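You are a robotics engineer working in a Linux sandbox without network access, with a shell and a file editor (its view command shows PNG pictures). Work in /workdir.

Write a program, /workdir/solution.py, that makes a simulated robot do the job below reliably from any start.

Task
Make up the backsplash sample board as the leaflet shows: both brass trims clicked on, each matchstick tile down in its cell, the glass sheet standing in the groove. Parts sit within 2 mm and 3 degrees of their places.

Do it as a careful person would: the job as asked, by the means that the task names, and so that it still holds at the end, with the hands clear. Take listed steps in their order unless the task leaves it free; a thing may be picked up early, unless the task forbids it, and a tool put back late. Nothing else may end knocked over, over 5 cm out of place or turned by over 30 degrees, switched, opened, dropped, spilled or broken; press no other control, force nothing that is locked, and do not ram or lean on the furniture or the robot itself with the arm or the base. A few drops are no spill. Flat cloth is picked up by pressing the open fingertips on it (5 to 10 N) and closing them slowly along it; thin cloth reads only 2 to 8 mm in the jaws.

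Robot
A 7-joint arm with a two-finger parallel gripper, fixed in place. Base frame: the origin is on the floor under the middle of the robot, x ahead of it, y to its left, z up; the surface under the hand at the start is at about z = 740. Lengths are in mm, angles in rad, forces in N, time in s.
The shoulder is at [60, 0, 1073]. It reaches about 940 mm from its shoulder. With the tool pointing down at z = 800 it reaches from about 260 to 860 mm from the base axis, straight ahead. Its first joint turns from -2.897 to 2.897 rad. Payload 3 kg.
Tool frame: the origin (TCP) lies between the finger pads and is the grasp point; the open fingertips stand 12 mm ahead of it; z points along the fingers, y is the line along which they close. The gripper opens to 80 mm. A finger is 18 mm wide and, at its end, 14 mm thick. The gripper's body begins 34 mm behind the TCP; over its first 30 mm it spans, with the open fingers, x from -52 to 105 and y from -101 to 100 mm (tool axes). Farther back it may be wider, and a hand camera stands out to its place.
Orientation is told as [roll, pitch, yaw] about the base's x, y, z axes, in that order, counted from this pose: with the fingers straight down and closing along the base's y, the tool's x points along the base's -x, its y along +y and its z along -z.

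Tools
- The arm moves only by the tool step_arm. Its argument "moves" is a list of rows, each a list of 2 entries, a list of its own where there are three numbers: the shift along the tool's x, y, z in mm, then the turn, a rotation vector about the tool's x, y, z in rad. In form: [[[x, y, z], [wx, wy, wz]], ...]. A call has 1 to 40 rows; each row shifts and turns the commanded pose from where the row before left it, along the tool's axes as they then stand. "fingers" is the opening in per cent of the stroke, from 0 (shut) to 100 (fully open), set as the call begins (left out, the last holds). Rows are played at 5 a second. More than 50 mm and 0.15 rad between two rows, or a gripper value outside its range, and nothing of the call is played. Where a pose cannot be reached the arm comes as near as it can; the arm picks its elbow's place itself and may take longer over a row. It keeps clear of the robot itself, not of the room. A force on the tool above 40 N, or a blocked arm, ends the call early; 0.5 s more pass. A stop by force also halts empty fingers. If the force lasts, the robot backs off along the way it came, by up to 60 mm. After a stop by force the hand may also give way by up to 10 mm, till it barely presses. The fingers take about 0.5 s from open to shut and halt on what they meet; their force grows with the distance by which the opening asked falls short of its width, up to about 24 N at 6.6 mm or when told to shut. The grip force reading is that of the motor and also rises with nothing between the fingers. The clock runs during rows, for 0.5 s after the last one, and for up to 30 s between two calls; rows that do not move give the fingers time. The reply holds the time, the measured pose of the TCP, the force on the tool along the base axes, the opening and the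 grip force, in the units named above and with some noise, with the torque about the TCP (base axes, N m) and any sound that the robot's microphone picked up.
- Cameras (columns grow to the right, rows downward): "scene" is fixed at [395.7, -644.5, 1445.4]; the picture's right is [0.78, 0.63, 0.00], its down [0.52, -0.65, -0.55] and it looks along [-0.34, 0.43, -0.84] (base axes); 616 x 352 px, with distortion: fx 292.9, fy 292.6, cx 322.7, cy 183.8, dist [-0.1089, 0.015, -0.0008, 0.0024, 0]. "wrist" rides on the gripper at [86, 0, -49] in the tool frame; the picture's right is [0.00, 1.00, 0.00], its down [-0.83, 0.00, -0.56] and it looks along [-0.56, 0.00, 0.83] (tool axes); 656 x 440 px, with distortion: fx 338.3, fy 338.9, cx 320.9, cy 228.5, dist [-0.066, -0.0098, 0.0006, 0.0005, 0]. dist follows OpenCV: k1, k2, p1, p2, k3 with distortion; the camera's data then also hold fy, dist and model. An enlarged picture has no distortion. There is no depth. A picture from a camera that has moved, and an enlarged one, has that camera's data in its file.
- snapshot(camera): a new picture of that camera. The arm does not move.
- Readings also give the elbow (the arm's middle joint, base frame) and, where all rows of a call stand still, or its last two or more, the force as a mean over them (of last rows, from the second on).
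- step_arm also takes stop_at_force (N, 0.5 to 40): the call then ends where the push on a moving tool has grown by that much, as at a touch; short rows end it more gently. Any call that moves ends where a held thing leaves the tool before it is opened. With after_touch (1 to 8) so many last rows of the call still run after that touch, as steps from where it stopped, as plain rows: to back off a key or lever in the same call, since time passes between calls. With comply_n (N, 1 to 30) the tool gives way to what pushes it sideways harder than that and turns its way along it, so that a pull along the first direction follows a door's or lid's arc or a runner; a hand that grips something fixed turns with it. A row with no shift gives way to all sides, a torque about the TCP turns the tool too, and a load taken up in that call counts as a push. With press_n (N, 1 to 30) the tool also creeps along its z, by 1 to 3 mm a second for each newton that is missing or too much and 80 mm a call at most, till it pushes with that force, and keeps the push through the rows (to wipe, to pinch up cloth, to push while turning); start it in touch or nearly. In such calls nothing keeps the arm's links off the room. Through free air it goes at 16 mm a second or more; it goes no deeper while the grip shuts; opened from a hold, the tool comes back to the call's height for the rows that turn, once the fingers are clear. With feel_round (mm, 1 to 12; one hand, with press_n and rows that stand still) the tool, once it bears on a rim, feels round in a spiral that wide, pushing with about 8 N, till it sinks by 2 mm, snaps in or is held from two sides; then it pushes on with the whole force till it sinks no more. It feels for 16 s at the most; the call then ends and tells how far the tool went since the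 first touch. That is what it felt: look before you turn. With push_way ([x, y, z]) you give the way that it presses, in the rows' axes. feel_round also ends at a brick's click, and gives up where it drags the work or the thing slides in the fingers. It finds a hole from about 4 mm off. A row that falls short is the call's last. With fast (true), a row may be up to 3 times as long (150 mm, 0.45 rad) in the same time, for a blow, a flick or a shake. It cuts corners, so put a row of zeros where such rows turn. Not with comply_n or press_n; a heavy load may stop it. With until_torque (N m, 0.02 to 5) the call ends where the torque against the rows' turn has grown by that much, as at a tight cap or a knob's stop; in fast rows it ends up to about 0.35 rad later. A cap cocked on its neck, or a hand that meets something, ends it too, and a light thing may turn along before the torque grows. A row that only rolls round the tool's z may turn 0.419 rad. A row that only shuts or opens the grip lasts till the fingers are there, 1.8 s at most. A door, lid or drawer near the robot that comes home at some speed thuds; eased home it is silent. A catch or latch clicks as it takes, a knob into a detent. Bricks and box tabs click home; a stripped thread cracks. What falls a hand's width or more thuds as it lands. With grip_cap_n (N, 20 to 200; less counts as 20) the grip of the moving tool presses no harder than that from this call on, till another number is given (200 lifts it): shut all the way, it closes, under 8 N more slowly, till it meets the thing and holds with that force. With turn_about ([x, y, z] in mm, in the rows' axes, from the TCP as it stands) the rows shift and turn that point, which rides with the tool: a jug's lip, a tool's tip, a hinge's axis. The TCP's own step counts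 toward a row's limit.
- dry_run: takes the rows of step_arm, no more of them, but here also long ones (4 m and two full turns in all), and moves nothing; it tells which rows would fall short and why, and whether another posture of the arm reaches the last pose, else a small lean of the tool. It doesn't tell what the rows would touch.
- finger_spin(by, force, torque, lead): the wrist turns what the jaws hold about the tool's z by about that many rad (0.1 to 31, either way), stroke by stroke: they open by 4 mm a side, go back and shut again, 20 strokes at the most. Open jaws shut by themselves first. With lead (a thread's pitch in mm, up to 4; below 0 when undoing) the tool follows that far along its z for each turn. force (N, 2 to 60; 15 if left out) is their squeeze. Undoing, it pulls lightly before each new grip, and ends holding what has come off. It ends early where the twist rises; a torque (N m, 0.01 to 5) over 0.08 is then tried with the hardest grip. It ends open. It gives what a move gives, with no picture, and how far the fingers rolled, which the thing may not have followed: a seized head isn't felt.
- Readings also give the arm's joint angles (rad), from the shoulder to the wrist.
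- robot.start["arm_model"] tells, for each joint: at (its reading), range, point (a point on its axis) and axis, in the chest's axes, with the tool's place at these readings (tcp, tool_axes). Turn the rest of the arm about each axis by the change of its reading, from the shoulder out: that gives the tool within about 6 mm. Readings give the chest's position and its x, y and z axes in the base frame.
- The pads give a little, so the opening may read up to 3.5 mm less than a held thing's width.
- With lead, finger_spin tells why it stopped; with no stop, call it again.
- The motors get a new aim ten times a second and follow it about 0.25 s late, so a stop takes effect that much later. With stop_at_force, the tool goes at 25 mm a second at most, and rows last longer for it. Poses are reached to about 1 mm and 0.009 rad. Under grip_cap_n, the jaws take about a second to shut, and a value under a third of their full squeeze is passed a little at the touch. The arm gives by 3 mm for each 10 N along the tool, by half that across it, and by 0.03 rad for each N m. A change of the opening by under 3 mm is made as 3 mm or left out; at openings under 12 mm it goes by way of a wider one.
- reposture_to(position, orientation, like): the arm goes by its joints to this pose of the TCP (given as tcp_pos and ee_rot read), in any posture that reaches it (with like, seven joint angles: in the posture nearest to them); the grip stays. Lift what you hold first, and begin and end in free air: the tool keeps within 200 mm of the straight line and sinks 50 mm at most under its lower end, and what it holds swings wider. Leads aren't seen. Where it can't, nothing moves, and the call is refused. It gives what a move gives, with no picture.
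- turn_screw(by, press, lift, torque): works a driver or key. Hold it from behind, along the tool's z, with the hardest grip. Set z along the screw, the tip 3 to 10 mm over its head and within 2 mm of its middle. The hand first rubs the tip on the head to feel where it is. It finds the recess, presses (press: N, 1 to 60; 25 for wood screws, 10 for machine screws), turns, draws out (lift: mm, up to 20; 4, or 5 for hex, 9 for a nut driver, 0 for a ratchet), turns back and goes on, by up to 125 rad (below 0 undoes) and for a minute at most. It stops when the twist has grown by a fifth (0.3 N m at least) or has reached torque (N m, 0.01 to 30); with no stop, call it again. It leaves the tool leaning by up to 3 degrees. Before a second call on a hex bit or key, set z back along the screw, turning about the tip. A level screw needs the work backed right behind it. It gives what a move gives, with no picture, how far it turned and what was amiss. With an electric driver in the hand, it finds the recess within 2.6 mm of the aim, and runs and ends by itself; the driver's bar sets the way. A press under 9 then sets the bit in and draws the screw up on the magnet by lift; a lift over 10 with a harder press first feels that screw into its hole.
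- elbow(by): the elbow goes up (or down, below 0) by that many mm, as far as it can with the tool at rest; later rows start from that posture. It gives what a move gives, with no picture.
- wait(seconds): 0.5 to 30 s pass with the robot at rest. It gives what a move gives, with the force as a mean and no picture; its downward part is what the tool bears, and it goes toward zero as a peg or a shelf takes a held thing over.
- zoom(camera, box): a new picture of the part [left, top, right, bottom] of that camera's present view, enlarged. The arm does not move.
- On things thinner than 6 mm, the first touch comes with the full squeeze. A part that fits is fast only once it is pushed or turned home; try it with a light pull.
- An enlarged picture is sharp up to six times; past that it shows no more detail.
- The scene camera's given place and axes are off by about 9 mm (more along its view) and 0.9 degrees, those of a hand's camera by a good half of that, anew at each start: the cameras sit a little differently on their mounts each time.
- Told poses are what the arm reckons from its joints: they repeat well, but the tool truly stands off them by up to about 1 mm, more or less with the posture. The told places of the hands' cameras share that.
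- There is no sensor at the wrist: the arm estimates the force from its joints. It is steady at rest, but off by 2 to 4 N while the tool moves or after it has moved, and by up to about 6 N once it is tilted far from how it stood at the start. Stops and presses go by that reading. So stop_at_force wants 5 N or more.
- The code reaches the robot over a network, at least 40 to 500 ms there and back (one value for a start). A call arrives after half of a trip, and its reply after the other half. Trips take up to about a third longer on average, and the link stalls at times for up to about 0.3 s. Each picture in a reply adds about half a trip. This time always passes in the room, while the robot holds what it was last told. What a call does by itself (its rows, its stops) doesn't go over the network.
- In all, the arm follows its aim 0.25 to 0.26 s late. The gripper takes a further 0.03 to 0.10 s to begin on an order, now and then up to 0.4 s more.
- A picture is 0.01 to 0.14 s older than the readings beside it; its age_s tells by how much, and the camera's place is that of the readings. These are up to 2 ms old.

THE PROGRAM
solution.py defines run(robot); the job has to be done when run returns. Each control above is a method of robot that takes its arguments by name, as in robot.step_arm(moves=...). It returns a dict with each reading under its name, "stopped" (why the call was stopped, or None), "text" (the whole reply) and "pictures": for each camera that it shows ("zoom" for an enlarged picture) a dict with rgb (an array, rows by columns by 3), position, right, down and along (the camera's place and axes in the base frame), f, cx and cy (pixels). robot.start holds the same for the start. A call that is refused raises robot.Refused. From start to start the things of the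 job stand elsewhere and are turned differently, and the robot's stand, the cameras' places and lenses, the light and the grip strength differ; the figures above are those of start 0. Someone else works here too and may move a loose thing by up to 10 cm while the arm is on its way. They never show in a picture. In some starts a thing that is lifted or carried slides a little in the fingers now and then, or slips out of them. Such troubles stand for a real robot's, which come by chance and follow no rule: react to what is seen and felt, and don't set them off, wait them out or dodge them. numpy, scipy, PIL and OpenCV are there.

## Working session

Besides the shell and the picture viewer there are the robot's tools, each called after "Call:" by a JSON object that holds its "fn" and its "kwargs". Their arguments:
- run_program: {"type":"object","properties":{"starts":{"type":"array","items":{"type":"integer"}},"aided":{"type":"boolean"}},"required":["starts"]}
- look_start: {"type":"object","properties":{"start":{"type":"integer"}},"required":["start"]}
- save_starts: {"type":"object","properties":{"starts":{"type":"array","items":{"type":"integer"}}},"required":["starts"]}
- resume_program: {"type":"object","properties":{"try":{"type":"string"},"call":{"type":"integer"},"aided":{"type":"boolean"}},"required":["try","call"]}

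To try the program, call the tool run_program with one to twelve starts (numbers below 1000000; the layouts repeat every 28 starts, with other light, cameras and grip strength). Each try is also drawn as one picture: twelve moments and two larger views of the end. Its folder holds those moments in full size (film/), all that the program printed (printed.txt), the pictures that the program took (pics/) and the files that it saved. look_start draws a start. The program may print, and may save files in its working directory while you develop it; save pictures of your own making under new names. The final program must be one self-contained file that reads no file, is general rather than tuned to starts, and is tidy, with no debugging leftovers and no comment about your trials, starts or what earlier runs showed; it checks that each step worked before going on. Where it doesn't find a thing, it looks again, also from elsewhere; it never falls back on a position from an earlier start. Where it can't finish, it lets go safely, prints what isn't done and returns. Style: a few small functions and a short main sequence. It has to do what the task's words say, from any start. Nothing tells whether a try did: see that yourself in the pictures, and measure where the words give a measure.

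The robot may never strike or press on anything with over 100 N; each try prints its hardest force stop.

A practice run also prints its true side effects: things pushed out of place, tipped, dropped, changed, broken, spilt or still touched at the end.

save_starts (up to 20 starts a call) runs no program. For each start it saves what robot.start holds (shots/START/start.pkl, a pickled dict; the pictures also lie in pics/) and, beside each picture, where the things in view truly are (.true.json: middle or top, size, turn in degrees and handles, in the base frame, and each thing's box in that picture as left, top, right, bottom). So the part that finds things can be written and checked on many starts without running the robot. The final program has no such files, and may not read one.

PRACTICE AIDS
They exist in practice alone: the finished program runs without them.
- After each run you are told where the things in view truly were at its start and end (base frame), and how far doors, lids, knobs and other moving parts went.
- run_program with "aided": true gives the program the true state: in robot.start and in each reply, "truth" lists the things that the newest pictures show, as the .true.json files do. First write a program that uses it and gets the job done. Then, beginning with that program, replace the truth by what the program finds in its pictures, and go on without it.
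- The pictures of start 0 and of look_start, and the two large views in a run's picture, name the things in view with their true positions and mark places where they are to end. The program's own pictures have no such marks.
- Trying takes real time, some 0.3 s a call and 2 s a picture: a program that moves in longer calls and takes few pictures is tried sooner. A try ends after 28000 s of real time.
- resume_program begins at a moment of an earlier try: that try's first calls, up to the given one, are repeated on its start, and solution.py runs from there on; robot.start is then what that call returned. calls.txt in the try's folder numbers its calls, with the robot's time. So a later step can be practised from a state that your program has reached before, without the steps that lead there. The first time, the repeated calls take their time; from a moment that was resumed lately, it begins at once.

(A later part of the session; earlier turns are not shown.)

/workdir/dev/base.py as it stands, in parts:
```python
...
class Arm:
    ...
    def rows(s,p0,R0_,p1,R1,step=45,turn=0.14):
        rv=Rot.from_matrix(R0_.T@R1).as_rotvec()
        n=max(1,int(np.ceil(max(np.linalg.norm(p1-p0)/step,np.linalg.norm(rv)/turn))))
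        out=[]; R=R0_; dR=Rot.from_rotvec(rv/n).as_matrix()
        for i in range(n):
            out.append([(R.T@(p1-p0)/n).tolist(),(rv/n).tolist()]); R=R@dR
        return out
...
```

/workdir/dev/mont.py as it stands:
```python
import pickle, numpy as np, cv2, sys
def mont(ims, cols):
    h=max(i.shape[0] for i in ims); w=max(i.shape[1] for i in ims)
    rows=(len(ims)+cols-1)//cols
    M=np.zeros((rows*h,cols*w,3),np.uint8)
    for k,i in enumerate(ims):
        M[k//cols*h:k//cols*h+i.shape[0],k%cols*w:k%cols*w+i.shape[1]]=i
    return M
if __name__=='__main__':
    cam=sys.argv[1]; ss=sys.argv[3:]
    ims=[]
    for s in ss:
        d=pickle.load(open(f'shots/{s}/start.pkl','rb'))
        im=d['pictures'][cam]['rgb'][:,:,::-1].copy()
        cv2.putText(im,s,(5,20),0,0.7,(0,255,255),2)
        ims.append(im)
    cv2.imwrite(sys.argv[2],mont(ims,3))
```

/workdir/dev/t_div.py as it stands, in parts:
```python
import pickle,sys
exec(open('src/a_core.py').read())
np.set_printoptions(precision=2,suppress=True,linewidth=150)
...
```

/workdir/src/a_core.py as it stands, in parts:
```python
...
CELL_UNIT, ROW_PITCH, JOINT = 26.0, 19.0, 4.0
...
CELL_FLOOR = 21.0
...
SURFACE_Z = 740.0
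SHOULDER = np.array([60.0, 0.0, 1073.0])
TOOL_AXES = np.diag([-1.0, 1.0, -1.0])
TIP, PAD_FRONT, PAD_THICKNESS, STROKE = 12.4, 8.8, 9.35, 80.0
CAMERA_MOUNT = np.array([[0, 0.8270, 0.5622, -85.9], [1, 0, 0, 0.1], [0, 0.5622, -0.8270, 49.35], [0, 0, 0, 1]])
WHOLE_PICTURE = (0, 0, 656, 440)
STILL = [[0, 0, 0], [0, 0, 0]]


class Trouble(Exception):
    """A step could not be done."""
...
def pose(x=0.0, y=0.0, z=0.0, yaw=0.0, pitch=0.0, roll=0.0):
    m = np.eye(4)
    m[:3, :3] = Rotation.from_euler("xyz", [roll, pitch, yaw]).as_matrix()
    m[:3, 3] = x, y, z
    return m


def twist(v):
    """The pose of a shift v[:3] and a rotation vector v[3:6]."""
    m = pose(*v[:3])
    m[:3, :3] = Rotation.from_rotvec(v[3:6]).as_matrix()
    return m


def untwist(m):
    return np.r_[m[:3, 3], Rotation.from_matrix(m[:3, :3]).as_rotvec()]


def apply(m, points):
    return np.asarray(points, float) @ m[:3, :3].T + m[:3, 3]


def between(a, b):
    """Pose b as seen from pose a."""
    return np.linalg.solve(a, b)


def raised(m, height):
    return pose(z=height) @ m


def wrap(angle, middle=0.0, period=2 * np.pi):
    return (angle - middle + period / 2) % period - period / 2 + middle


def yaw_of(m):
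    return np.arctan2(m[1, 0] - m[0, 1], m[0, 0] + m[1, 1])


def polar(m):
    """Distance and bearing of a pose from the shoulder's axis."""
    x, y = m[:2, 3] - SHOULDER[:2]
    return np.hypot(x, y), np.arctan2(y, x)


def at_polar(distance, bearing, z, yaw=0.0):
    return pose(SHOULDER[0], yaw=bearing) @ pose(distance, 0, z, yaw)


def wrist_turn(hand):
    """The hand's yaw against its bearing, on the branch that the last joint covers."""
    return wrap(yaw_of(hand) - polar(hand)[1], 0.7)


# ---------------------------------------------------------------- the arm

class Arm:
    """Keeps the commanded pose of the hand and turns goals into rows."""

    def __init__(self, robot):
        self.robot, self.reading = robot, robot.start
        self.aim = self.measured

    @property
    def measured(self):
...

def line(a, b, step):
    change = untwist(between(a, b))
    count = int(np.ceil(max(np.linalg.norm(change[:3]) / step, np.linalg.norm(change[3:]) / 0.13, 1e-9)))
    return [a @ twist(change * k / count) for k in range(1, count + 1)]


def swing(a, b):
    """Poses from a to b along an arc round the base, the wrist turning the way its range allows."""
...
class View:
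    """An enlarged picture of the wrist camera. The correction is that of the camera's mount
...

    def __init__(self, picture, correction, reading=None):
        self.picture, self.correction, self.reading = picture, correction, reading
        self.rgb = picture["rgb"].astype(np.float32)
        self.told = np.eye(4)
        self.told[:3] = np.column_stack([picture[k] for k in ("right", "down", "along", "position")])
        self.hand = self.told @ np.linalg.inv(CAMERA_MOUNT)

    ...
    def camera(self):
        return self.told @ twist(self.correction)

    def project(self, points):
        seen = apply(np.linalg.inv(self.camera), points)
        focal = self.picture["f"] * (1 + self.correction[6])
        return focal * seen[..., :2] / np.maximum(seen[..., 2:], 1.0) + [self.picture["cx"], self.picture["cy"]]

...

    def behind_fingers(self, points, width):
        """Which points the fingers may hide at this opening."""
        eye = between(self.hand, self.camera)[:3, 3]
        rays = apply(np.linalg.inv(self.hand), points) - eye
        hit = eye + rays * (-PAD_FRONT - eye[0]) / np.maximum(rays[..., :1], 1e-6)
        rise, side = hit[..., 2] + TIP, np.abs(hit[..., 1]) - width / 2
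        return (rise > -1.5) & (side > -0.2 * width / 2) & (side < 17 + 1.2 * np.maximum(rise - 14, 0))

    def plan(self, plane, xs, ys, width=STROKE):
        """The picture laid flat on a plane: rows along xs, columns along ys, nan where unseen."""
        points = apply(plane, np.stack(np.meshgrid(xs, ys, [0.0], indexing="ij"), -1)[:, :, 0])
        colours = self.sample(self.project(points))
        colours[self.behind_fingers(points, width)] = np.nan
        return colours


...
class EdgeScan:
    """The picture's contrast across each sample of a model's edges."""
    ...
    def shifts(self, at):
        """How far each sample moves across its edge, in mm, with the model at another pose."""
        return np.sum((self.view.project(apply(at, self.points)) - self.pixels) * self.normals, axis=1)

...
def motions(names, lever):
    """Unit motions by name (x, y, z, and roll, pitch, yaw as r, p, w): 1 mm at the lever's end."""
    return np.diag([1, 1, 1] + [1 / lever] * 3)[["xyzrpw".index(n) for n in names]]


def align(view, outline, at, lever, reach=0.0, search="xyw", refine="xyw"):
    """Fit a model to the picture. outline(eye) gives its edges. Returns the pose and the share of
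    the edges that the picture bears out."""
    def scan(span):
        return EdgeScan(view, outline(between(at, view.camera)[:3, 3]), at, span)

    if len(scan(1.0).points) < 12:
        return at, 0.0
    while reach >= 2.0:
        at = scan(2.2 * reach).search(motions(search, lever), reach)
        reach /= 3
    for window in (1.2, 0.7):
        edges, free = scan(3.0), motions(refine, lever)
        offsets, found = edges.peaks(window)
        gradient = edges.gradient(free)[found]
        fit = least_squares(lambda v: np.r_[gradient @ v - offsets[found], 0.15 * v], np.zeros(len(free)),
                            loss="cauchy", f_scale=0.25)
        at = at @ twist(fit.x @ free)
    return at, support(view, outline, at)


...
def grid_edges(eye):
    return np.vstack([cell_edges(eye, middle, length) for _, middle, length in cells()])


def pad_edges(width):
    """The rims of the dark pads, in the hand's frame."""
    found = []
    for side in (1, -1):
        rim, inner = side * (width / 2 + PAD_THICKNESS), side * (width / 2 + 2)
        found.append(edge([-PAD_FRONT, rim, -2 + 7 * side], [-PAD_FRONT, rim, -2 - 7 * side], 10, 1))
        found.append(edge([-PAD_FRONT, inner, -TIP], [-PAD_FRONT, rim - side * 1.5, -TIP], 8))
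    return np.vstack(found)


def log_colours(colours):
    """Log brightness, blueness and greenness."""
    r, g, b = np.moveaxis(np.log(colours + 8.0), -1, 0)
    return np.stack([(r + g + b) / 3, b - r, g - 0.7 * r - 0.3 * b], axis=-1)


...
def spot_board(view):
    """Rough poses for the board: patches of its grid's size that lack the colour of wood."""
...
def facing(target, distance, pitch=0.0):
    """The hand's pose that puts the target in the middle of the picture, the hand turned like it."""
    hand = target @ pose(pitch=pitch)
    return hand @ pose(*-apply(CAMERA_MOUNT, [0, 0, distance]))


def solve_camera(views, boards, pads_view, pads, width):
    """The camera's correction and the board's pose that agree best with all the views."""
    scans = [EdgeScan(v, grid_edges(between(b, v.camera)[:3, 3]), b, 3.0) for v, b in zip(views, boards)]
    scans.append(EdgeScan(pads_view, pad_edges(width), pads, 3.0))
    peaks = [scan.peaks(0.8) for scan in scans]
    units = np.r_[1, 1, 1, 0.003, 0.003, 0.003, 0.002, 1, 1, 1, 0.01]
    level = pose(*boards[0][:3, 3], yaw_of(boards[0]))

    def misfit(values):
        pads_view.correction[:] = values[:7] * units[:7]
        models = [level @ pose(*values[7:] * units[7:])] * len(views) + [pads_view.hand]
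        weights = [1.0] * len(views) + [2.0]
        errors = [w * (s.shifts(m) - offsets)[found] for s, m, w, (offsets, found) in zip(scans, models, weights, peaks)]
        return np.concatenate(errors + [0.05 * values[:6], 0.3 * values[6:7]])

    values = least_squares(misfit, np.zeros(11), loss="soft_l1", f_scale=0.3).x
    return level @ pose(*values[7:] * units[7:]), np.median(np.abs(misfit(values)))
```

View /workdir/v/a.png

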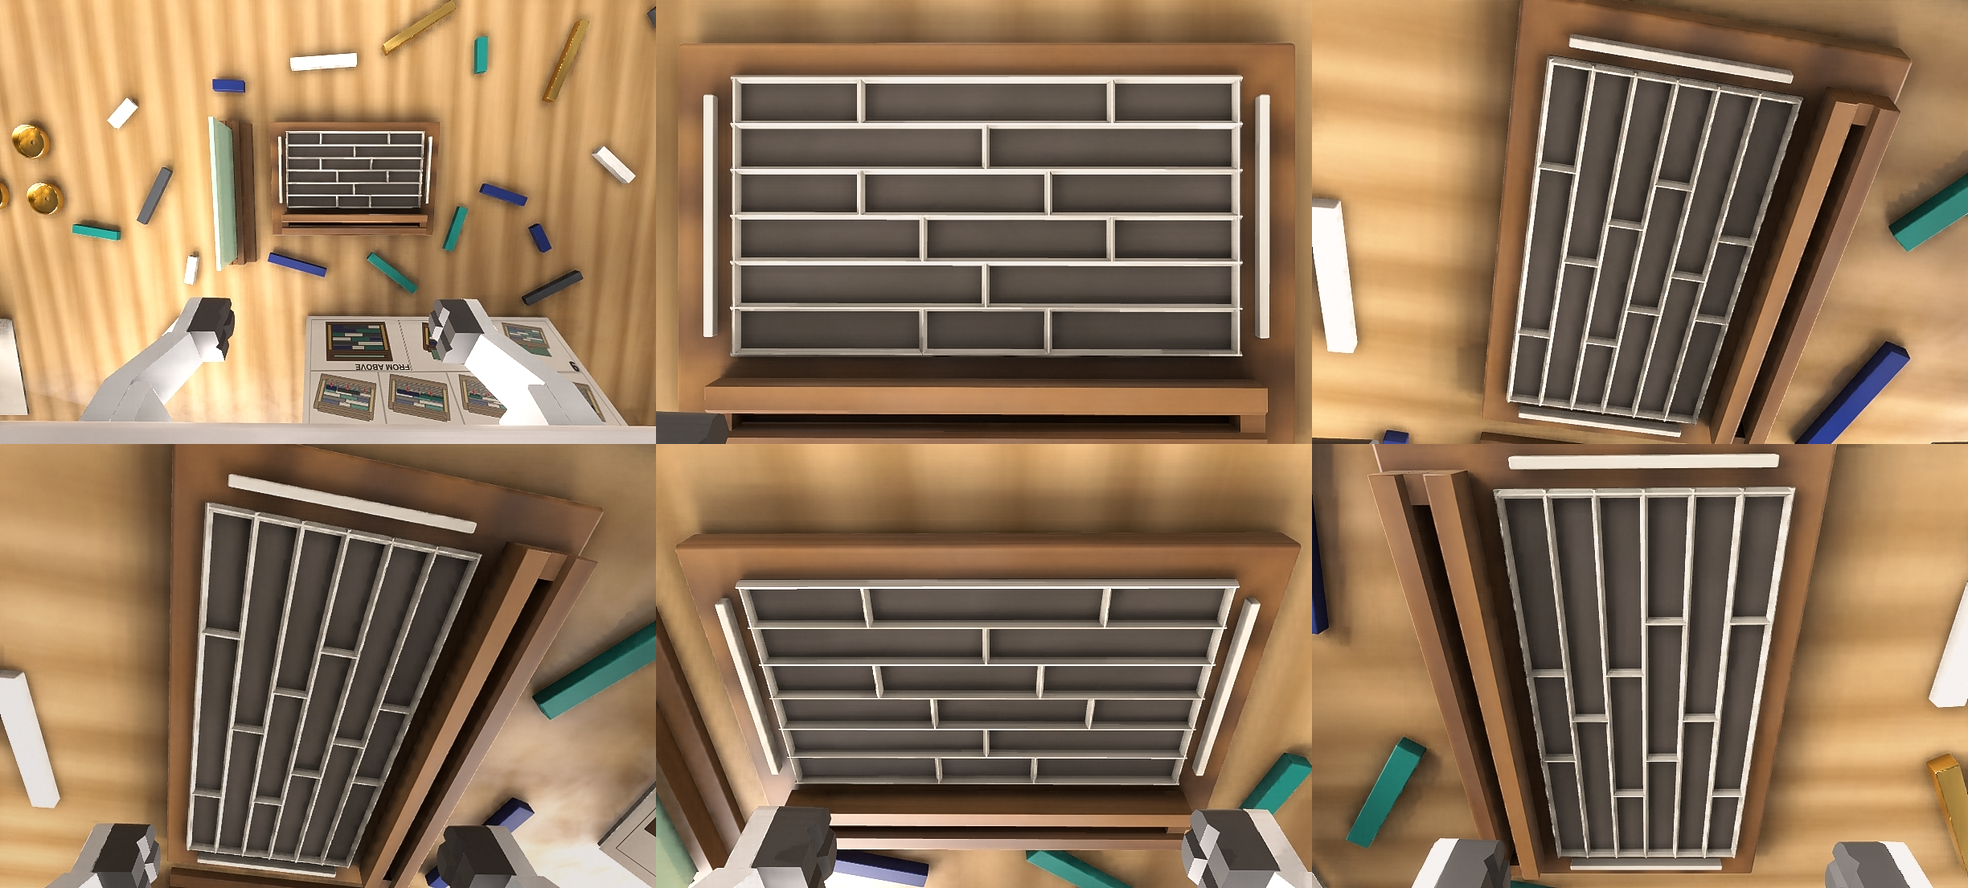

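```bash
cd /workdir && python - <<'E'
import re
s=open('src/a_core.py').read()
s=s.replace("    for window in (1.2, 0.7):\n        edges, free = scan(3.0), motions(refine, lever)","    for window in windows:\n        edges, free = scan(window + 2.0), motions(refine, lever)")
s=s.replace('def align(view, outline, at, lever, reach=0.0, search="xyw", refine="xyw"):','def align(view, outline, at, lever, reach=0.0, search="xyw", refine="xyw", windows=(1.2, 0.7)):')
s=s.replace('loss="cauchy", f_scale=0.25)','loss="cauchy", f_scale=window / 4)')
open('src/a_core.py','w').write(s)
E
cat > dev/t_cal.py <<'E'
import pickle,sys,time
exec(open('src/a_core.py').read())
np.set_printoptions(precision=2,suppress=True,linewidth=170)
for s in (0,1,2,3,4,5,7,11,13,17):
    log,board=pickle.load(open(f'runs/009_start{s}/log.pkl','rb'))
    corr=np.zeros(7)
    views=[View(p,corr,m) for p,m,a,w in log[-12:-7]]
    out=[];boards=[]
    t=time.time()
    for v in views:
        b,sh=align(v,grid_edges,board,100,24,refine='xyzrpw',windows=(5,3,2,1.2,0.7))
        out.append(sh);boards.append(b)
    print(s,np.array(out),'%.1fs'%(time.time()-t),[ (b[:3,3]-board[:3,3]).round(1).tolist() for b in boards])
E
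python dev/t_cal.py
```

```text
0 [0.99 0.68 0.91 0.95 0.98] 1.2s [[-0.2, 0.1, -3.9], [-24.5, 0.0, -2.2], [-4.9, 0.4, -1.7], [3.8, 0.2, -2.2], [4.6, 9.9, -2.3]]
1 [0.97 1.   1.   1.   0.91] 1.1s [[-0.0, -0.0, -0.0], [-0.1, 6.2, -1.2], [-0.2, 4.6, 0.1], [-0.7, 1.1, -0.1], [3.5, 0.0, 0.4]]
2 [1.   0.68 0.68 0.93 0.98] 1.1s [[0.0, -0.0, 0.0], [-17.6, 6.5, -2.1], [-15.3, 6.4, -1.7], [2.2, 1.6, -2.5], [7.3, -0.2, -2.2]]
3 [0.97 0.69 0.88 0.79 0.7 ] 1.2s [[0.0, 0.0, 0.0], [21.9, -0.0, -1.0], [3.4, -1.1, 0.4], [4.3, 0.3, 0.2], [21.7, 0.6, 0.4]]
4 [0.62 0.67 0.96 0.62 0.61] 1.1s [[-19.5, 1.6, -5.9], [15.7, -4.8, -5.9], [-3.1, -3.9, -5.3], [20.9, 2.5, -2.5], [-19.4, 9.3, -4.2]]
5 [1.   0.94 0.64 0.96 0.92] 1.1s [[0.0, -0.0, 0.0], [-1.2, -8.0, 3.4], [18.3, -6.5, 3.5], [-0.9, 0.6, 2.9], [-8.8, 0.9, 2.8]]
7 [1.   0.96 0.94 0.59 0.99] 1.1s [[-0.0, 0.0, -0.0], [1.3, -6.0, 2.0], [2.1, -5.3, 1.7], [18.5, 0.7, 1.6], [-7.6, -1.6, 1.3]]
11 [0.97 0.68 0.65 0.52 1.  ] 1.2s [[0.0, -0.0, 0.0], [13.6, 13.8, -0.3], [14.5, 13.8, -0.8], [15.6, 15.5, -0.4], [1.1, 4.0, 0.3]]
13 [0.58 0.58 0.44 0.47 1.  ] 1.2s [[-19.8, -10.9, -8.2], [-4.9, 2.1, -8.5], [13.6, 4.3, -2.1], [1.5, 1.3, 1.2], [-0.2, -4.7, -10.6]]
17 [1.   0.72 0.99 0.65 0.99] 1.1s [[0.0, 0.0, 0.0], [15.5, 11.4, 1.2], [1.4, -2.3, 1.3], [-16.3, -16.8, 1.1], [-2.5, -8.2, 1.3]]
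```

```bash
cd /workdir && cat > dev/t_cal.py <<'E'
import pickle,sys,time
exec(open('src/a_core.py').read())
np.set_printoptions(precision=2,suppress=True,linewidth=170)
def fit_board(view, guess):
    fits = [align(view, grid_edges, guess @ pose(row * ROW_PITCH), 100, 9, refine="xyzrpw", windows=(8, 6, 4, 2, 1.2, 0.7))
            for row in (0, -1, 1)]
    return max(fits, key=lambda fit: fit[1])
res={}
for s in (0,1,2,3,4,5,7,11,13,17):
    log,board=pickle.load(open(f'runs/009_start{s}/log.pkl','rb'))
    corr=np.zeros(7)
    views=[View(p,corr,m) for p,m,a,w in log[-12:-7]]
    out=[];boards=[]
    t=time.time()
    for v in views:
        b,sh=fit_board(v,board)
        out.append(sh);boards.append(b)
    print(s,np.array(out),'%.1fs'%(time.time()-t),[ (b[:3,3]-board[:3,3]).round(1).tolist() for b in boards])
    res[s]=boards
pickle.dump(res,open('dev/boards.pkl','wb'))
E
python dev/t_cal.py
```

```text
0 [0.99 0.95 0.91 0.95 0.98] 2.6s [[-0.2, 0.1, -4.0], [-5.5, -0.0, -2.3], [-4.9, 0.4, -1.7], [3.8, 0.2, -2.2], [4.6, 9.9, -2.3]]
1 [0.97 1.   1.   1.   0.91] 2.7s [[-0.0, -0.0, 0.0], [-0.1, 6.2, -1.2], [-0.2, 4.6, 0.1], [-0.7, 1.1, -0.1], [3.5, -0.0, 0.4]]
2 [1.   0.99 0.92 0.93 0.98] 2.7s [[0.0, -0.0, 0.0], [1.4, 6.7, -2.8], [3.7, 6.3, -1.8], [2.2, 1.6, -2.5], [7.3, -0.2, -2.2]]
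3 [0.97 0.93 0.88 0.8  0.89] 2.6s [[0.0, 0.0, 0.0], [2.9, 0.0, -1.0], [3.4, -1.1, 0.4], [4.3, 0.3, 0.2], [2.8, 0.8, 0.3]]
4 [0.98 0.99 0.96 0.94 0.78] 2.6s [[-0.6, 0.1, -8.0], [-3.3, -4.6, -5.8], [-3.1, -3.9, -5.3], [3.8, 0.8, -5.1], [-0.5, 9.2, -4.8]]
5 [1.   0.94 0.92 0.96 0.92] 2.8s [[0.0, -0.0, 0.0], [-1.2, -8.0, 3.3], [-0.6, -6.5, 3.2], [-0.9, 0.6, 2.9], [-8.8, 0.9, 2.8]]
7 [1.   0.96 0.94 0.9  0.99] 2.8s [[-0.0, 0.0, -0.0], [1.3, -6.0, 2.0], [2.1, -5.3, 1.7], [-0.5, 0.7, 1.5], [-7.6, -1.6, 1.3]]
11 [0.97 0.93 0.93 0.79 1.  ] 2.6s [[0.0, -0.0, 0.0], [0.2, 0.3, 0.1], [0.2, 1.3, -0.7], [2.0, 2.0, -0.4], [1.1, 4.0, 0.3]]
13 [1.   0.97 0.94 0.97 1.  ] 2.4s [[-0.8, 0.9, -8.2], [14.3, -5.8, -9.6], [13.2, -5.9, -9.8], [7.6, 0.7, -10.3], [-0.2, -4.7, -10.6]]
17 [1.   1.   0.99 0.94 0.99] 2.4s [[0.0, 0.0, 0.0], [2.1, -2.1, 1.6], [1.4, -2.3, 1.3], [-2.9, -3.3, 1.1], [-2.5, -8.2, 1.3]]
```

```bash
cd /workdir && cat > dev/t_cal2.py <<'E'
import pickle,sys,time,json,glob
exec(open('src/a_core.py').read())
np.set_printoptions(precision=2,suppress=True,linewidth=190)
res=pickle.load(open('dev/boards.pkl','rb'))
def solve(views, boards, zw=1.0, pads=None):
    scans = [EdgeScan(v, grid_edges(between(b, v.camera)[:3, 3]), b, 3.0) for v, b in zip(views, boards)]
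    if pads: scans.append(EdgeScan(pads[0], pad_edges(pads[2]), pads[1], 3.0))
    peaks = [scan.peaks(0.8) for scan in scans]
    units = np.r_[1, 1, 1, 0.003, 0.003, 0.003, 0.002, 1, 1, 1, 0.01]
    level = pose(*boards[0][:2, 3], 761, yaw_of(boards[0]))
    def misfit(values):
        views[0].correction[:] = values[:7] * units[:7]
        models=[level @ pose(*values[7:] * units[7:])]*len(views)+([pads[0].hand] if pads else [])
        errors = [(s.shifts(m) - offsets)[found]*w for s, m,w,(offsets, found) in zip(scans, models,[1]*len(views)+[2],peaks)]
        return np.concatenate(errors + [0.05 * values[:6], 0.3 * values[6:7], zw*values[9:10]])
    values = least_squares(misfit, np.zeros(11), loss="soft_l1", f_scale=0.3).x
    return level @ pose(*values[7:] * units[7:]), np.median(np.abs(misfit(values))),values
out={}
for s in (0,1,2,3,4,5,7,11,13,17):
    log,board=pickle.load(open(f'runs/009_start{s}/log.pkl','rb'))
    corr=np.zeros(7)
    views=[View(p,corr,m) for p,m,a,w in log[-12:-7]]
    b,err,vals=solve(views,res[s],0.5)
    pv=View(log[-7][0],corr,log[-7][1]); w=log[-7][3]
    pads,sh=align(pv,lambda eye:pad_edges(w),pv.hand,40,2.5,search='xyz',refine='xyzw')
    e=np.mean([v.hand[:3,3]-v.reading[:3,3] for v in views],0)
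    print(s,'board',b[:3,3],'%.2f'%np.degrees(yaw_of(b)),'err %.2f'%err,vals[:7],'e',e,'pads',untwist(between(pv.hand,pads))[[0,1,2,5]]*[1,1,1,57],'%.2f'%sh)
    b,err,vals=solve(views,[align(v,grid_edges,b,100,0,refine='xyzrpw')[0] for v in views],0.5,(pv,pads,w))
    print('      ',b[:3,3],'%.2f'%np.degrees(yaw_of(b)),'err %.2f'%err,vals[:7],'  b-e',b[:3,3]-e)
    out[s]=(corr.copy(),b,e)
pickle.dump(out,open('dev/cal.pkl','wb'))
E
python dev/t_cal2.py; python - <<'E'
import json
d=json.load(open('/workdir/shots/0/pics/000_scene.true.json'))
print(type(d)); print(json.dumps(d)[:900])
E
```

```text
0 board [583.12   0.06 761.92] -0.19 err 0.09 [ 4.37 -0.2  -7.25  0.19  1.19  0.19  0.27] e [ 0.37 -0.26 -0.13] pads [-0.03 -0.09  3.13 -0.19] 0.92
       [583.08   0.02 761.23] -0.11 err 0.09 [ 4.5  -1.34 -5.51 -0.82  1.01 -0.38 -1.95]   b-e [582.71   0.28 761.36]
1 board [ 446.13 -376.16  761.9 ] -44.81 err 0.09 [ 1.99 -3.85  3.22 -3.41  1.43 -2.08  0.03] e [-0.96 -0.12  0.09] pads [-0.16  0.17  2.9   0.33] 0.92
       [ 446.07 -376.16  761.43] -45.02 err 0.13 [ 2.01 -4.48  4.47 -3.88  1.36 -0.79 -1.4 ]   b-e [ 447.03 -376.04  761.34]
2 board [531.94  -0.83 762.72] 0.24 err 0.12 [-1.54  3.78 -0.93 -1.86  4.57 -0.41 -0.85] e [-0.06 -0.71  0.07] pads [2.36 1.33 2.03 0.3 ] 0.72
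       [531.9   -0.87 762.28] 0.23 err 0.14 [-1.45  3.09 -0.15 -2.42  4.45 -0.38 -1.52]   b-e [531.96  -0.16 762.21]
3 board [581.33 -49.38 762.98] -0.16 err 0.15 [-0.85  0.45 -4.59 -2.53  0.87 -0.34 -0.54] e [-1.02  0.19 -0.01] pads [ 0.16  0.04  3.71 -0.2 ] 0.92
       [581.28 -49.58 761.72] -0.13 err 0.13 [-0.7  -1.16 -2.65 -3.99  0.56 -0.56 -2.25]   b-e [582.3  -49.77 761.73]
4 board [531.52  -0.33 762.22] 0.25 err 0.15 [ 1.04 -1.14 -8.1   0.62  1.   -5.07 -1.65] e [-0.47 -0.38 -0.05] pads [0.55 0.05 3.29 0.22] 0.92
       [531.47  -0.44 761.59] 0.14 err 0.17 [ 1.08 -2.09 -7.39 -0.16  0.88 -4.4  -1.96]   b-e [531.94  -0.06 761.64]
5 board [581.49 -51.16 762.47] -0.23 err 0.14 [-4.96 -2.51 -0.58  2.67  1.74  2.12 -1.22] e [-0.64 -0.82  0.24] pads [ 0.43  0.07  3.58 -0.39] 0.94
       [581.44 -51.22 761.82] -0.20 err 0.15 [-4.86 -3.48  0.22  1.87  1.58  1.91 -1.71]   b-e [582.08 -50.4  761.58]
7 board [532.36   0.77 762.02] -0.18 err 0.09 [-6.03 -1.54 -0.23  1.35  1.96  0.27 -0.46] e [0.07 0.85 0.11] pads [-0.13  0.25  3.26 -0.06] 0.94
       [532.3    0.74 761.61] -0.32 err 0.11 [-5.98 -2.19  0.89  0.87  1.88  1.18 -1.74]   b-e [532.23  -0.11 761.5 ]
11 board [518.03 447.96 762.4 ] 44.89 err 0.06 [ 0.33  3.61 -4.82  1.73  1.35  0.52  0.26] e [0.28 0.81 0.08] pads [-0.21 -0.08  3.69 -0.15] 0.92
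       [518.2  447.96 761.86] 44.74 err 0.10 [ 0.59  2.61 -3.11  0.97  1.02  1.44 -1.72]   b-e [517.92 447.15 761.78]
13 board [533.09  49.76 761.93] -0.10 err 0.12 [ -5.45   7.47 -13.71   0.13  -1.8   -0.92   2.12] e [ 0.4   0.01 -0.21] pads [ 0.32  0.04  0.88 -0.14] 0.81
       [533.08  49.73 761.54] -0.04 err 0.11 [ -5.38   6.72 -13.07  -0.56  -1.9   -1.3    1.44]   b-e [532.68  49.71 761.75]
17 board [482.16 410.37 761.31] 44.94 err 0.07 [-2.81 -3.14  6.16  0.86 -1.09  2.73 -0.21] e [-0.13 -1.06  0.02] pads [ 0.13  0.07  2.84 -0.05] 0.97
       [482.15 410.31 760.93] 44.91 err 0.10 [-2.77 -3.76  6.95  0.37 -1.18  2.9  -0.95]   b-e [482.28 411.37 760.91]
<class 'dict'>
{"time_s": 0.0, "things": [{"name": "medium matchstick tile", "centre": [451.0, 246.0, 745.0], "size": [74.0, 15.0, 10.0], "yaw": 81.0, "tilt": 0, "foot_top_z": [740.0, 750.0], "box": [493, 124, 508, 140]}, {"name": "short matchstick tile", "centre": [690.0, -265.0, 745.0], "size": [48.0, 15.0, 10.0], "yaw": 112.0, "tilt": 0, "foot_top_z": [740.0, 750.0], "box": [516, 296, 527, 319]}, {"name": "medium matchstick tile", "centre": [722.0, 166.0, 745.0], "size": [74.0, 15.0, 10.0], "yaw": 106.0, "tilt": 0, "foot_top_z": [740.0, 750.0], "box": [571, 181, 579, 203]}, {"name": "long matchstick tile", "centre": [541.0, -422.0, 745.0], "size": [100.0, 15.0, 10.0], "yaw": -23.0, "tilt": 0, "foot_top_z": [740.0, 750.0], "box": [417, 303, 455, 349]}, {"name": "long matchstick tile", "centre": [361.0, 382.0, 745.0], "size": [100.0, 15.0, 10.0], "yaw": 173.0, "tilt": 0, "foot_top_z": [740.0, 750.0], 
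```

```bash
cd /workdir && cat > dev/truth.py <<'E'
import json,glob,numpy as np
def truth(s):
    out={}
    for f in sorted(glob.glob(f'/workdir/shots/{s%28}/pics/*.true.json')):
        for t in json.load(open(f))['things']:
            out[(t['name'],tuple(t.get('centre',t.get('top',()))))]=t
    return list(out.values())
E
cat > dev/t_dist.py <<'E'
import sys,pickle; sys.path.insert(0,'dev')
from truth import *
exec(open('src/a_core.py').read())
np.set_printoptions(precision=2,suppress=True,linewidth=190)
for s in (0,2,7,13):
    log,board=pickle.load(open(f'runs/009_start{s}/log.pkl','rb'))
    print(np.array([View(p,np.zeros(7)).hand[:3,3]-m[:3,3] for p,m,a,w in log]).std(0))
im=np.full((1100,1700,3),255,np.uint8)
for s in range(28):
    T=truth(s); P=np.array([t['centre'] for t in T if 'tile' in t['name']])
    r=np.hypot(P[:,0]-60,P[:,1]); b=np.degrees(np.arctan2(P[:,1],P[:,0]-60))
    print(s,len(P),[t['name'] for t in T if 'tile' not in t['name']],'r %d %d b %d %d'%(r.min(),r.max(),b.min(),b.max()),'x %d %d y %d %d'%(P[:,0].min(),P[:,0].max(),P[:,1].min(),P[:,1].max()))
E
python dev/t_dist.py; python dev/mont.py scene v/a.png 1 11 17 21 19 14 4 15 25
```

```text
[0.32 0.22 0.12]
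[0.2  0.17 0.21]
[0.3  0.15 0.16]
[0.39 0.37 0.25]
0 16 [] r 401 809 b -42 51 x 361 761 y -424 418
1 15 ['glass sheet'] r 337 863 b -90 0 x 59 885 y -759 7
2 16 [] r 281 781 b -54 48 x 319 735 y -461 483
3 16 [] r 340 870 b -43 52 x 317 771 y -528 351
4 16 [] r 223 813 b -50 48 x 267 822 y -460 467
5 16 [] r 370 872 b -50 44 x 362 822 y -445 430
6 16 [] r 347 771 b -52 41 x 349 750 y -486 369
7 16 [] r 320 816 b -52 49 x 317 765 y -413 446
8 16 [] r 371 820 b -38 54 x 278 736 y -384 501
9 16 [] r 312 842 b -59 45 x 328 817 y -500 442
10 16 [] r 346 831 b -47 36 x 353 802 y -430 444
11 16 [] r 451 859 b 2 81 x 151 875 y 27 760
12 16 [] r 308 786 b -49 53 x 355 751 y -449 433
13 16 [] r 309 799 b -39 62 x 323 813 y -377 515
14 16 [] r 341 880 b -48 52 x 349 821 y -484 375
15 16 [] r 241 748 b -37 48 x 295 796 y -340 454
16 16 [] r 334 789 b -44 44 x 364 783 y -374 539
17 16 [] r 413 825 b 13 92 x 41 860 y 162 747
18 16 [] r 426 867 b -45 40 x 453 863 y -482 361
19 16 [] r 404 883 b -36 43 x 404 859 y -340 523
20 16 [] r 335 778 b -41 39 x 369 756 y -435 495
21 16 [] r 397 829 b -4 90 x 53 871 y -39 700
22 16 [] r 361 850 b -57 46 x 315 788 y -492 422
23 16 [] r 322 805 b -46 42 x 329 761 y -441 484
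24 16 [] r 375 834 b -39 42 x 336 803 y -456 381
25 16 [] r 353 878 b -41 42 x 385 849 y -445 473
26 16 [] r 284 830 b -52 41 x 320 809 y -509 376
27 16 [] r 336 813 b -50 46 x 377 759 y -472 513
```

View /workdir/v/a.png

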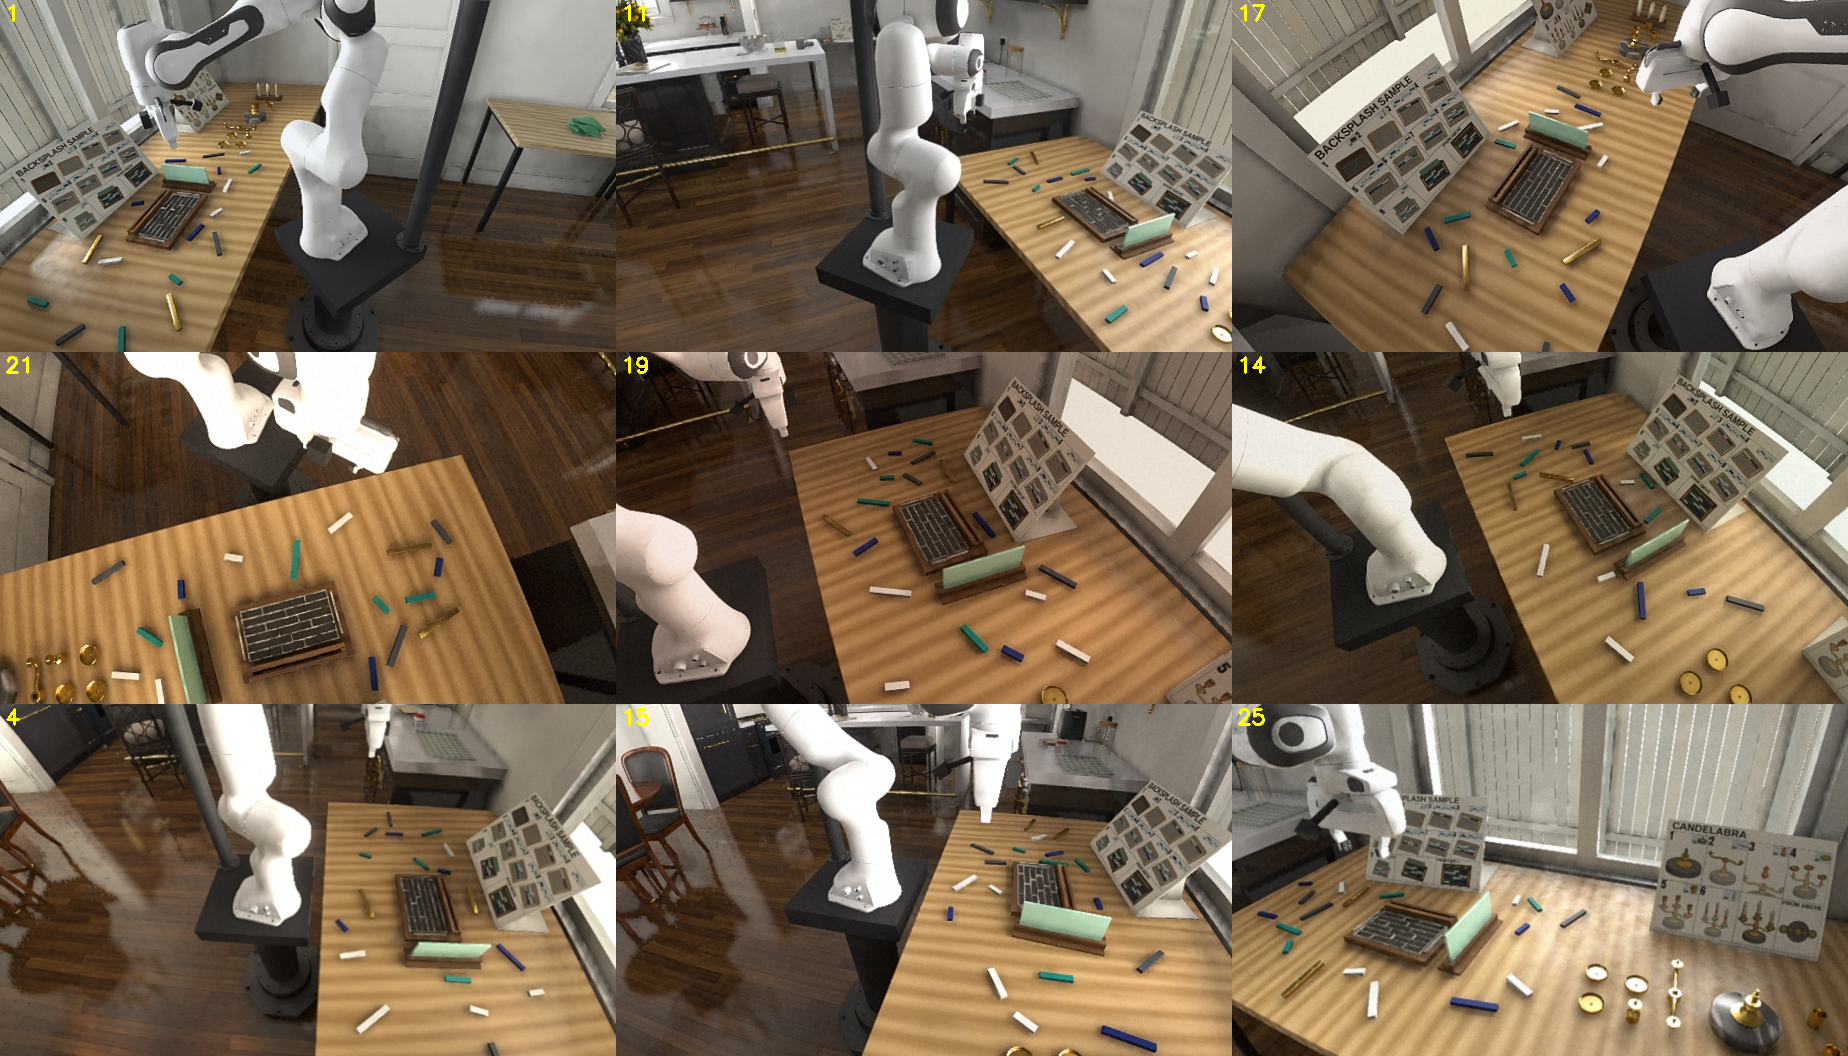

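```bash
cd /workdir && python - <<'E'
s=open('src/a_core.py').read()
# arm
a=s.index('class Arm:'); b=s.index('def line(a, b, step):')
s=s[:a]+'''def wrist_place(hand):
    """The middle of the arm's wrist, which stands off the hand's axis toward the shoulder."""
    up = hand[:3, 2]
    flange = hand[:3, 3] + WRIST_HEIGHT * up
    inward = np.cross(up, np.cross(SHOULDER - flange, up))
    return flange + WRIST_OFFSET * inward / np.linalg.norm(inward)


def reachable(hand, spare=0.0):
    stretch = np.linalg.norm(wrist_place(hand) - SHOULDER)
    return NEAREST + spare < stretch < FARTHEST - spare and -1.9 < wrist_turn(hand) < 3.3


# ---------------------------------------------------------------- the arm

class Arm:
    """Keeps the commanded pose of the hand and turns goals into rows."""

    def __init__(self, robot):
        self.robot, self.reading, self.offset = robot, robot.start, np.zeros(3)
        self.aim = self.measured

    @property
    def measured(self):
        roll, pitch, yaw = self.reading["ee_rot"]
        return pose(*self.reading["tcp_pos"] + self.offset, yaw, pitch, roll)

    @property
    def width(self):
        return self.reading["width"]

    def agree_with(self, hand):
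        """Count positions from here on as the camera does, which tells this pose for the hand."""
        shift = hand[:3, 3] - self.measured[:3, 3]
        self.offset, self.aim = self.offset + shift, pose(*shift) @ self.aim

    def follow(self, path, settle=0, **options):
        """Run through the poses; False if the arm was stopped or fell short on the way."""
        path = list(path) + [path[-1]] * settle
        for first in range(0, len(path), 40):
            leg = [self.aim] + path[first:first + 40]
            steps = [untwist(between(a, b)).reshape(2, 3) @ TOOL_AXES for a, b in zip(leg, leg[1:])]
            self.reading = self.robot.step_arm(moves=np.round(steps, 6).tolist(), **options)
            if self.reading["stopped"] or gap(leg[-1], self.measured) > 8:
                nearest = min((m for a, b in zip(leg, leg[1:]) for m in line(a, b, 0.25)),
                              key=lambda m: gap(m, self.measured))
                self.aim = nearest if gap(nearest, self.measured) < 2.5 else self.measured
                return False
            self.aim = leg[-1]
        return True

    def move(self, goal, step=40.0, **options):
        return self.follow(line(self.aim, goal, step), **options)

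    def travel(self, goal, height, **options):
        """Rise to the height, swing round the base and come down on the goal, all through free air."""
        start = raised(self.aim, max(0.0, height - self.aim[2, 3]))
        end = raised(goal, max(0.0, height - goal[2, 3]))
        if not self.follow(line(self.aim, start, 30) + swing(start, end) + line(end, goal, 30), settle=2, **options):
            raise Trouble("the arm did not get where it was sent")
        self.aim = self.aim @ twist(0.3 * untwist(between(self.aim, self.measured)))

    def fingers(self, width):
        self.follow([self.aim], fingers=100 * min(width, STROKE) / STROKE)


'''+s[b:]
s=s.replace('''    return wrap(yaw_of(hand) - polar(hand)[1], 0.7)


# ---------------------------------------------------------------- the arm

''','''    return wrap(yaw_of(hand) - polar(hand)[1], 0.7)


''')
s=s.replace('''def raised(m, height):''','''def gap(a, b):
    """How far two poses are apart, a turn counted at a lever of 50 mm."""
    return np.linalg.norm(untwist(between(a, b)) * [1, 1, 1, 50, 50, 50])


def raised(m, height):''')
s=s.replace('''TOOL_AXES =''','''WRIST_HEIGHT, WRIST_OFFSET, NEAREST, FARTHEST = 207.0, 88.0, 205.0, 716.0
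TOOL_AXES =''')
s=s.replace("TIP, PAD_FRONT, PAD_THICKNESS, STROKE = 12.4, 8.8, 9.35, 80.0","TIP, PAD_FRONT, STROKE = 12.4, 8.8, 80.0")
s=s.replace("STILL = [[0, 0, 0], [0, 0, 0]]\n","")
s=s.replace('''    def __init__(self, picture, correction, reading=None):
        self.picture, self.correction, self.reading = picture, correction, reading''','''    def __init__(self, picture, correction, opening=STROKE):
        self.picture, self.correction, self.opening = picture, correction, opening''')
s=s.replace('''    def behind_fingers(self, points, width):
        """Which points the fingers may hide at this opening."""
''','''    def behind_fingers(self, points):
        """Which points the fingers may hide."""
        width = self.opening
''')
s=s.replace("def plan(self, plane, xs, ys, width=STROKE):","def plan(self, plane, xs, ys):").replace("self.behind_fingers(points, width)","self.behind_fingers(points)")
a=s.index('def pad_edges('); b=s.index('def log_colours(')
s=s[:a]+s[b:]
a=s.index('def solve_camera(')
s=s[:a]+'''def fit_board(view, guess):
    """The board's pose in one view, and the share of its grid that the view bears out."""
    best = guess, 0.0
    for across, along in itertools.product((0, -ROW_PITCH, ROW_PITCH), (0, -14, 14)):
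        if best[1] < 0.85:
            fit = align(view, grid_edges, guess @ pose(across, along), 100, 9, refine="xyzrpw",
                        windows=(8, 6, 4, 2, 1.2, 0.7))
            best = max(best, fit, key=lambda f: f[1])
    return best


def solve_camera(views, boards):
    """Set the camera's correction to what agrees best with all views, and give the board's pose."""
    scans = [EdgeScan(v, grid_edges(between(b, v.camera)[:3, 3]), b, 3.0) for v, b in zip(views, boards)]
    peaks = [scan.peaks(0.8) for scan in scans]
    level = pose(*boards[0][:2, 3], SURFACE_Z + CELL_FLOOR, yaw_of(boards[0]))

    def board_at(values):
        return level @ pose(values[7], values[8], 0, 0.01 * values[9])

    def misfit(values):
        views[0].correction[:] = values[:7] * [1, 1, 1, 0.003, 0.003, 0.003, 0.002]
        errors = [(scan.shifts(board_at(values)) - offsets)[found] for scan, (offsets, found) in zip(scans, peaks)]
        return np.concatenate(errors + [0.05 * values[:6], 0.5 * values[6:7]])

    values = least_squares(misfit, np.zeros(10), loss="soft_l1", f_scale=0.3).x
    if np.median(np.abs(misfit(values))) > 0.4:
        raise Trouble("the views of the board do not agree")
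    return board_at(values)
'''
open('src/a_core.py','w').write(s)
E
cat > src/b_look.py <<'E'


class Camera:
    """The wrist camera: takes views and knows how its true mount differs from the told one."""

    def __init__(self, arm):
        self.arm, self.correction = arm, np.zeros(7)

    def look(self, points=None):
        """A picture of the whole field, or of the part of it that holds the points."""
        box = WHOLE_PICTURE
        if points is not None:
            whole = View(self.arm.robot.start["pictures"]["wrist"], self.correction)
            whole.told = self.arm.measured @ CAMERA_MOUNT
            pixels = whole.project(points)
            low = np.clip(pixels.min(0), 0, np.subtract(box[2:], 110))
            box = np.r_[low, np.clip(pixels.max(0), low + 110, box[2:])].round().tolist()
        picture = self.arm.robot.zoom(camera="wrist", box=list(box))["pictures"]["zoom"]
        view = View(picture, self.correction, self.arm.width)
        self.arm.agree_with(view.hand)
        return view


def corners(at, size):
    return apply(at, np.array(list(itertools.product((-0.5, 0.5), repeat=3))) * size)


def overlook(distance, bearing, yaw=np.pi, height=430.0):
    """The hand's pose for a picture of the table from above."""
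    hand = at_polar(distance, bearing, SURFACE_Z + height, yaw) @ pose(pitch=0.5)
    return hand @ pose(*-CAMERA_MOUNT[:3, 3])


def find_board(arm, camera):
    """Look over the table till the board's grid shows."""
    for distance, bearing in itertools.product((500, 380), (0.0, -0.7, 0.7)):
        arm.travel(overlook(distance, bearing, 0.0), SURFACE_Z + 250, fingers=100)
        for guess in spot_board(camera.look()):
            arm.travel(facing(guess, 260), 0)
            board, share = fit_board(camera.look(corners(guess, (190, 280, 0))), guess)
            if share > 0.75:
                return pose(*board[:2, 3], guess[2, 3], yaw_of(board))
    raise Trouble("the board was not found")


def calibrate(arm, camera):
    """Find the board and, from views of it all round, the camera's true mount."""
    board = find_board(arm, camera)
    views, boards = [], []
    for distance, yaw in ((220, 0.0), (220, -1.3), (360, -1.2), (360, 1.57), (220, 1.57), (240, 2.8)):
        arm.travel(facing(board @ pose(yaw=yaw), distance), 0)
        view = camera.look(corners(board, (160, 250, 0)))
        fitted, share = fit_board(view, board)
        LOG("cal", share, fitted[:3, 3])
        if share > 0.75:
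            views.append(view)
            boards.append(fitted)
    if len(views) < 4:
        raise Trouble("the board did not show clearly")
    return solve_camera(views, boards)


def survey_poses(board):
    middle = polar(board)[1]
    inner = [overlook(420, middle + turn) for turn in (-0.75, 0.0, 0.75)]
    return inner + [overlook(700, middle + turn) for turn in (0.66, 0.22, -0.22, -0.66)]
E
cat > dev/hooks.py <<'E'


import pickle, time as _time
np.set_printoptions(precision=2, suppress=True, linewidth=170)
_LOG = open("log.txt", "w")
_VIEWS = []
def LOG(*a):
    print(*[round(float(x), 2) if isinstance(x, (float, np.floating)) else x for x in a], file=_LOG, flush=True)
_look = Camera.look
def _rec(self, points=None):
    v = _look(self, points)
    _VIEWS.append((v.picture, v.opening))
    LOG("view", len(_VIEWS) - 1, "t", self.arm.reading["t"])
    return v
Camera.look = _rec
E
cat > dev/collect.py <<'E'

def run(robot):
    arm=Arm(robot); camera=Camera(arm)
    try:
        board=calibrate(arm,camera)
        print(board[:3,3],np.degrees(yaw_of(board)))
        for p in survey_poses(board):
            arm.travel(p,1050)
            LOG(untwist(between(arm.aim,arm.measured)),arm.reading['joint angles'])
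            camera.look()
    except Trouble as e:
        print(e, arm.reading['text']); board=None
    pickle.dump((_VIEWS,board,camera.correction),open('log.pkl','wb'))
E
cat src/a_core.py src/b_look.py dev/hooks.py dev/collect.py > solution.py
python - <<'E'
import os
os.chdir('/tmp')
exec(open('/workdir/solution.py').read())
for b in (pose(582,0,761),pose(518,448,761,np.pi/4),pose(446,-376,761,-np.pi/4),pose(532,105,761),pose(624,-100,761)):
    P=[overlook(500,0,0),facing(b,260)]+[facing(b@pose(yaw=y),d) for d,y in ((220, 0.0), (220, -1.3), (360, -1.2), (360, 1.57), (220, 1.57), (240, 2.8))]+survey_poses(b)
    print([(int(np.linalg.norm(wrist_place(p)-SHOULDER)),round(float(wrist_turn(p)),1)) for p in P])
E
```

```text
[(620, 0.0), (378, 0.0), (397, 0.0), (425, -1.4), (428, -1.4), (469, 1.8), (436, 1.6), (482, 2.8), (244, 3.1), (244, 3.1), (244, 3.1), (495, 3.1), (495, 3.1), (495, 3.1), (495, 3.1)]
[(620, 0.0), (496, 0.0), (515, 0.0), (543, -1.3), (538, -1.4), (582, 1.8), (554, 1.6), (600, 2.8), (244, 3.1), (244, 3.1), (244, 3.1), (495, 3.1), (495, 3.1), (495, 3.1), (495, 3.1)]
[(620, 0.0), (395, -0.0), (414, -0.0), (443, -1.4), (445, -1.4), (483, 1.8), (452, 1.6), (499, 2.8), (244, 3.1), (244, 3.1), (244, 3.1), (495, 3.1), (495, 3.1), (495, 3.1), (495, 3.1)]
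[(620, 0.0), (342, -0.2), (359, -0.2), (395, -1.6), (417, -1.7), (410, 1.6), (389, 1.4), (439, 2.6), (244, 3.1), (244, 3.1), (244, 3.1), (495, 3.1), (495, 3.1), (495, 3.1), (495, 3.1)]
[(620, 0.0), (429, 0.2), (448, 0.2), (470, -1.2), (456, -1.2), (535, 1.9), (493, 1.8), (535, 3.0), (244, 3.1), (244, 3.1), (244, 3.1), (495, 3.1), (495, 3.1), (495, 3.1), (495, 3.1)]
```

```bash
cd /workdir && sed -i 's/overlook(420, middle/overlook(480, middle/; s/overlook(700, middle/overlook(720, middle/' src/b_look.py && cat src/a_core.py src/b_look.py dev/hooks.py dev/collect.py > solution.py
```

```text
(no output)
```

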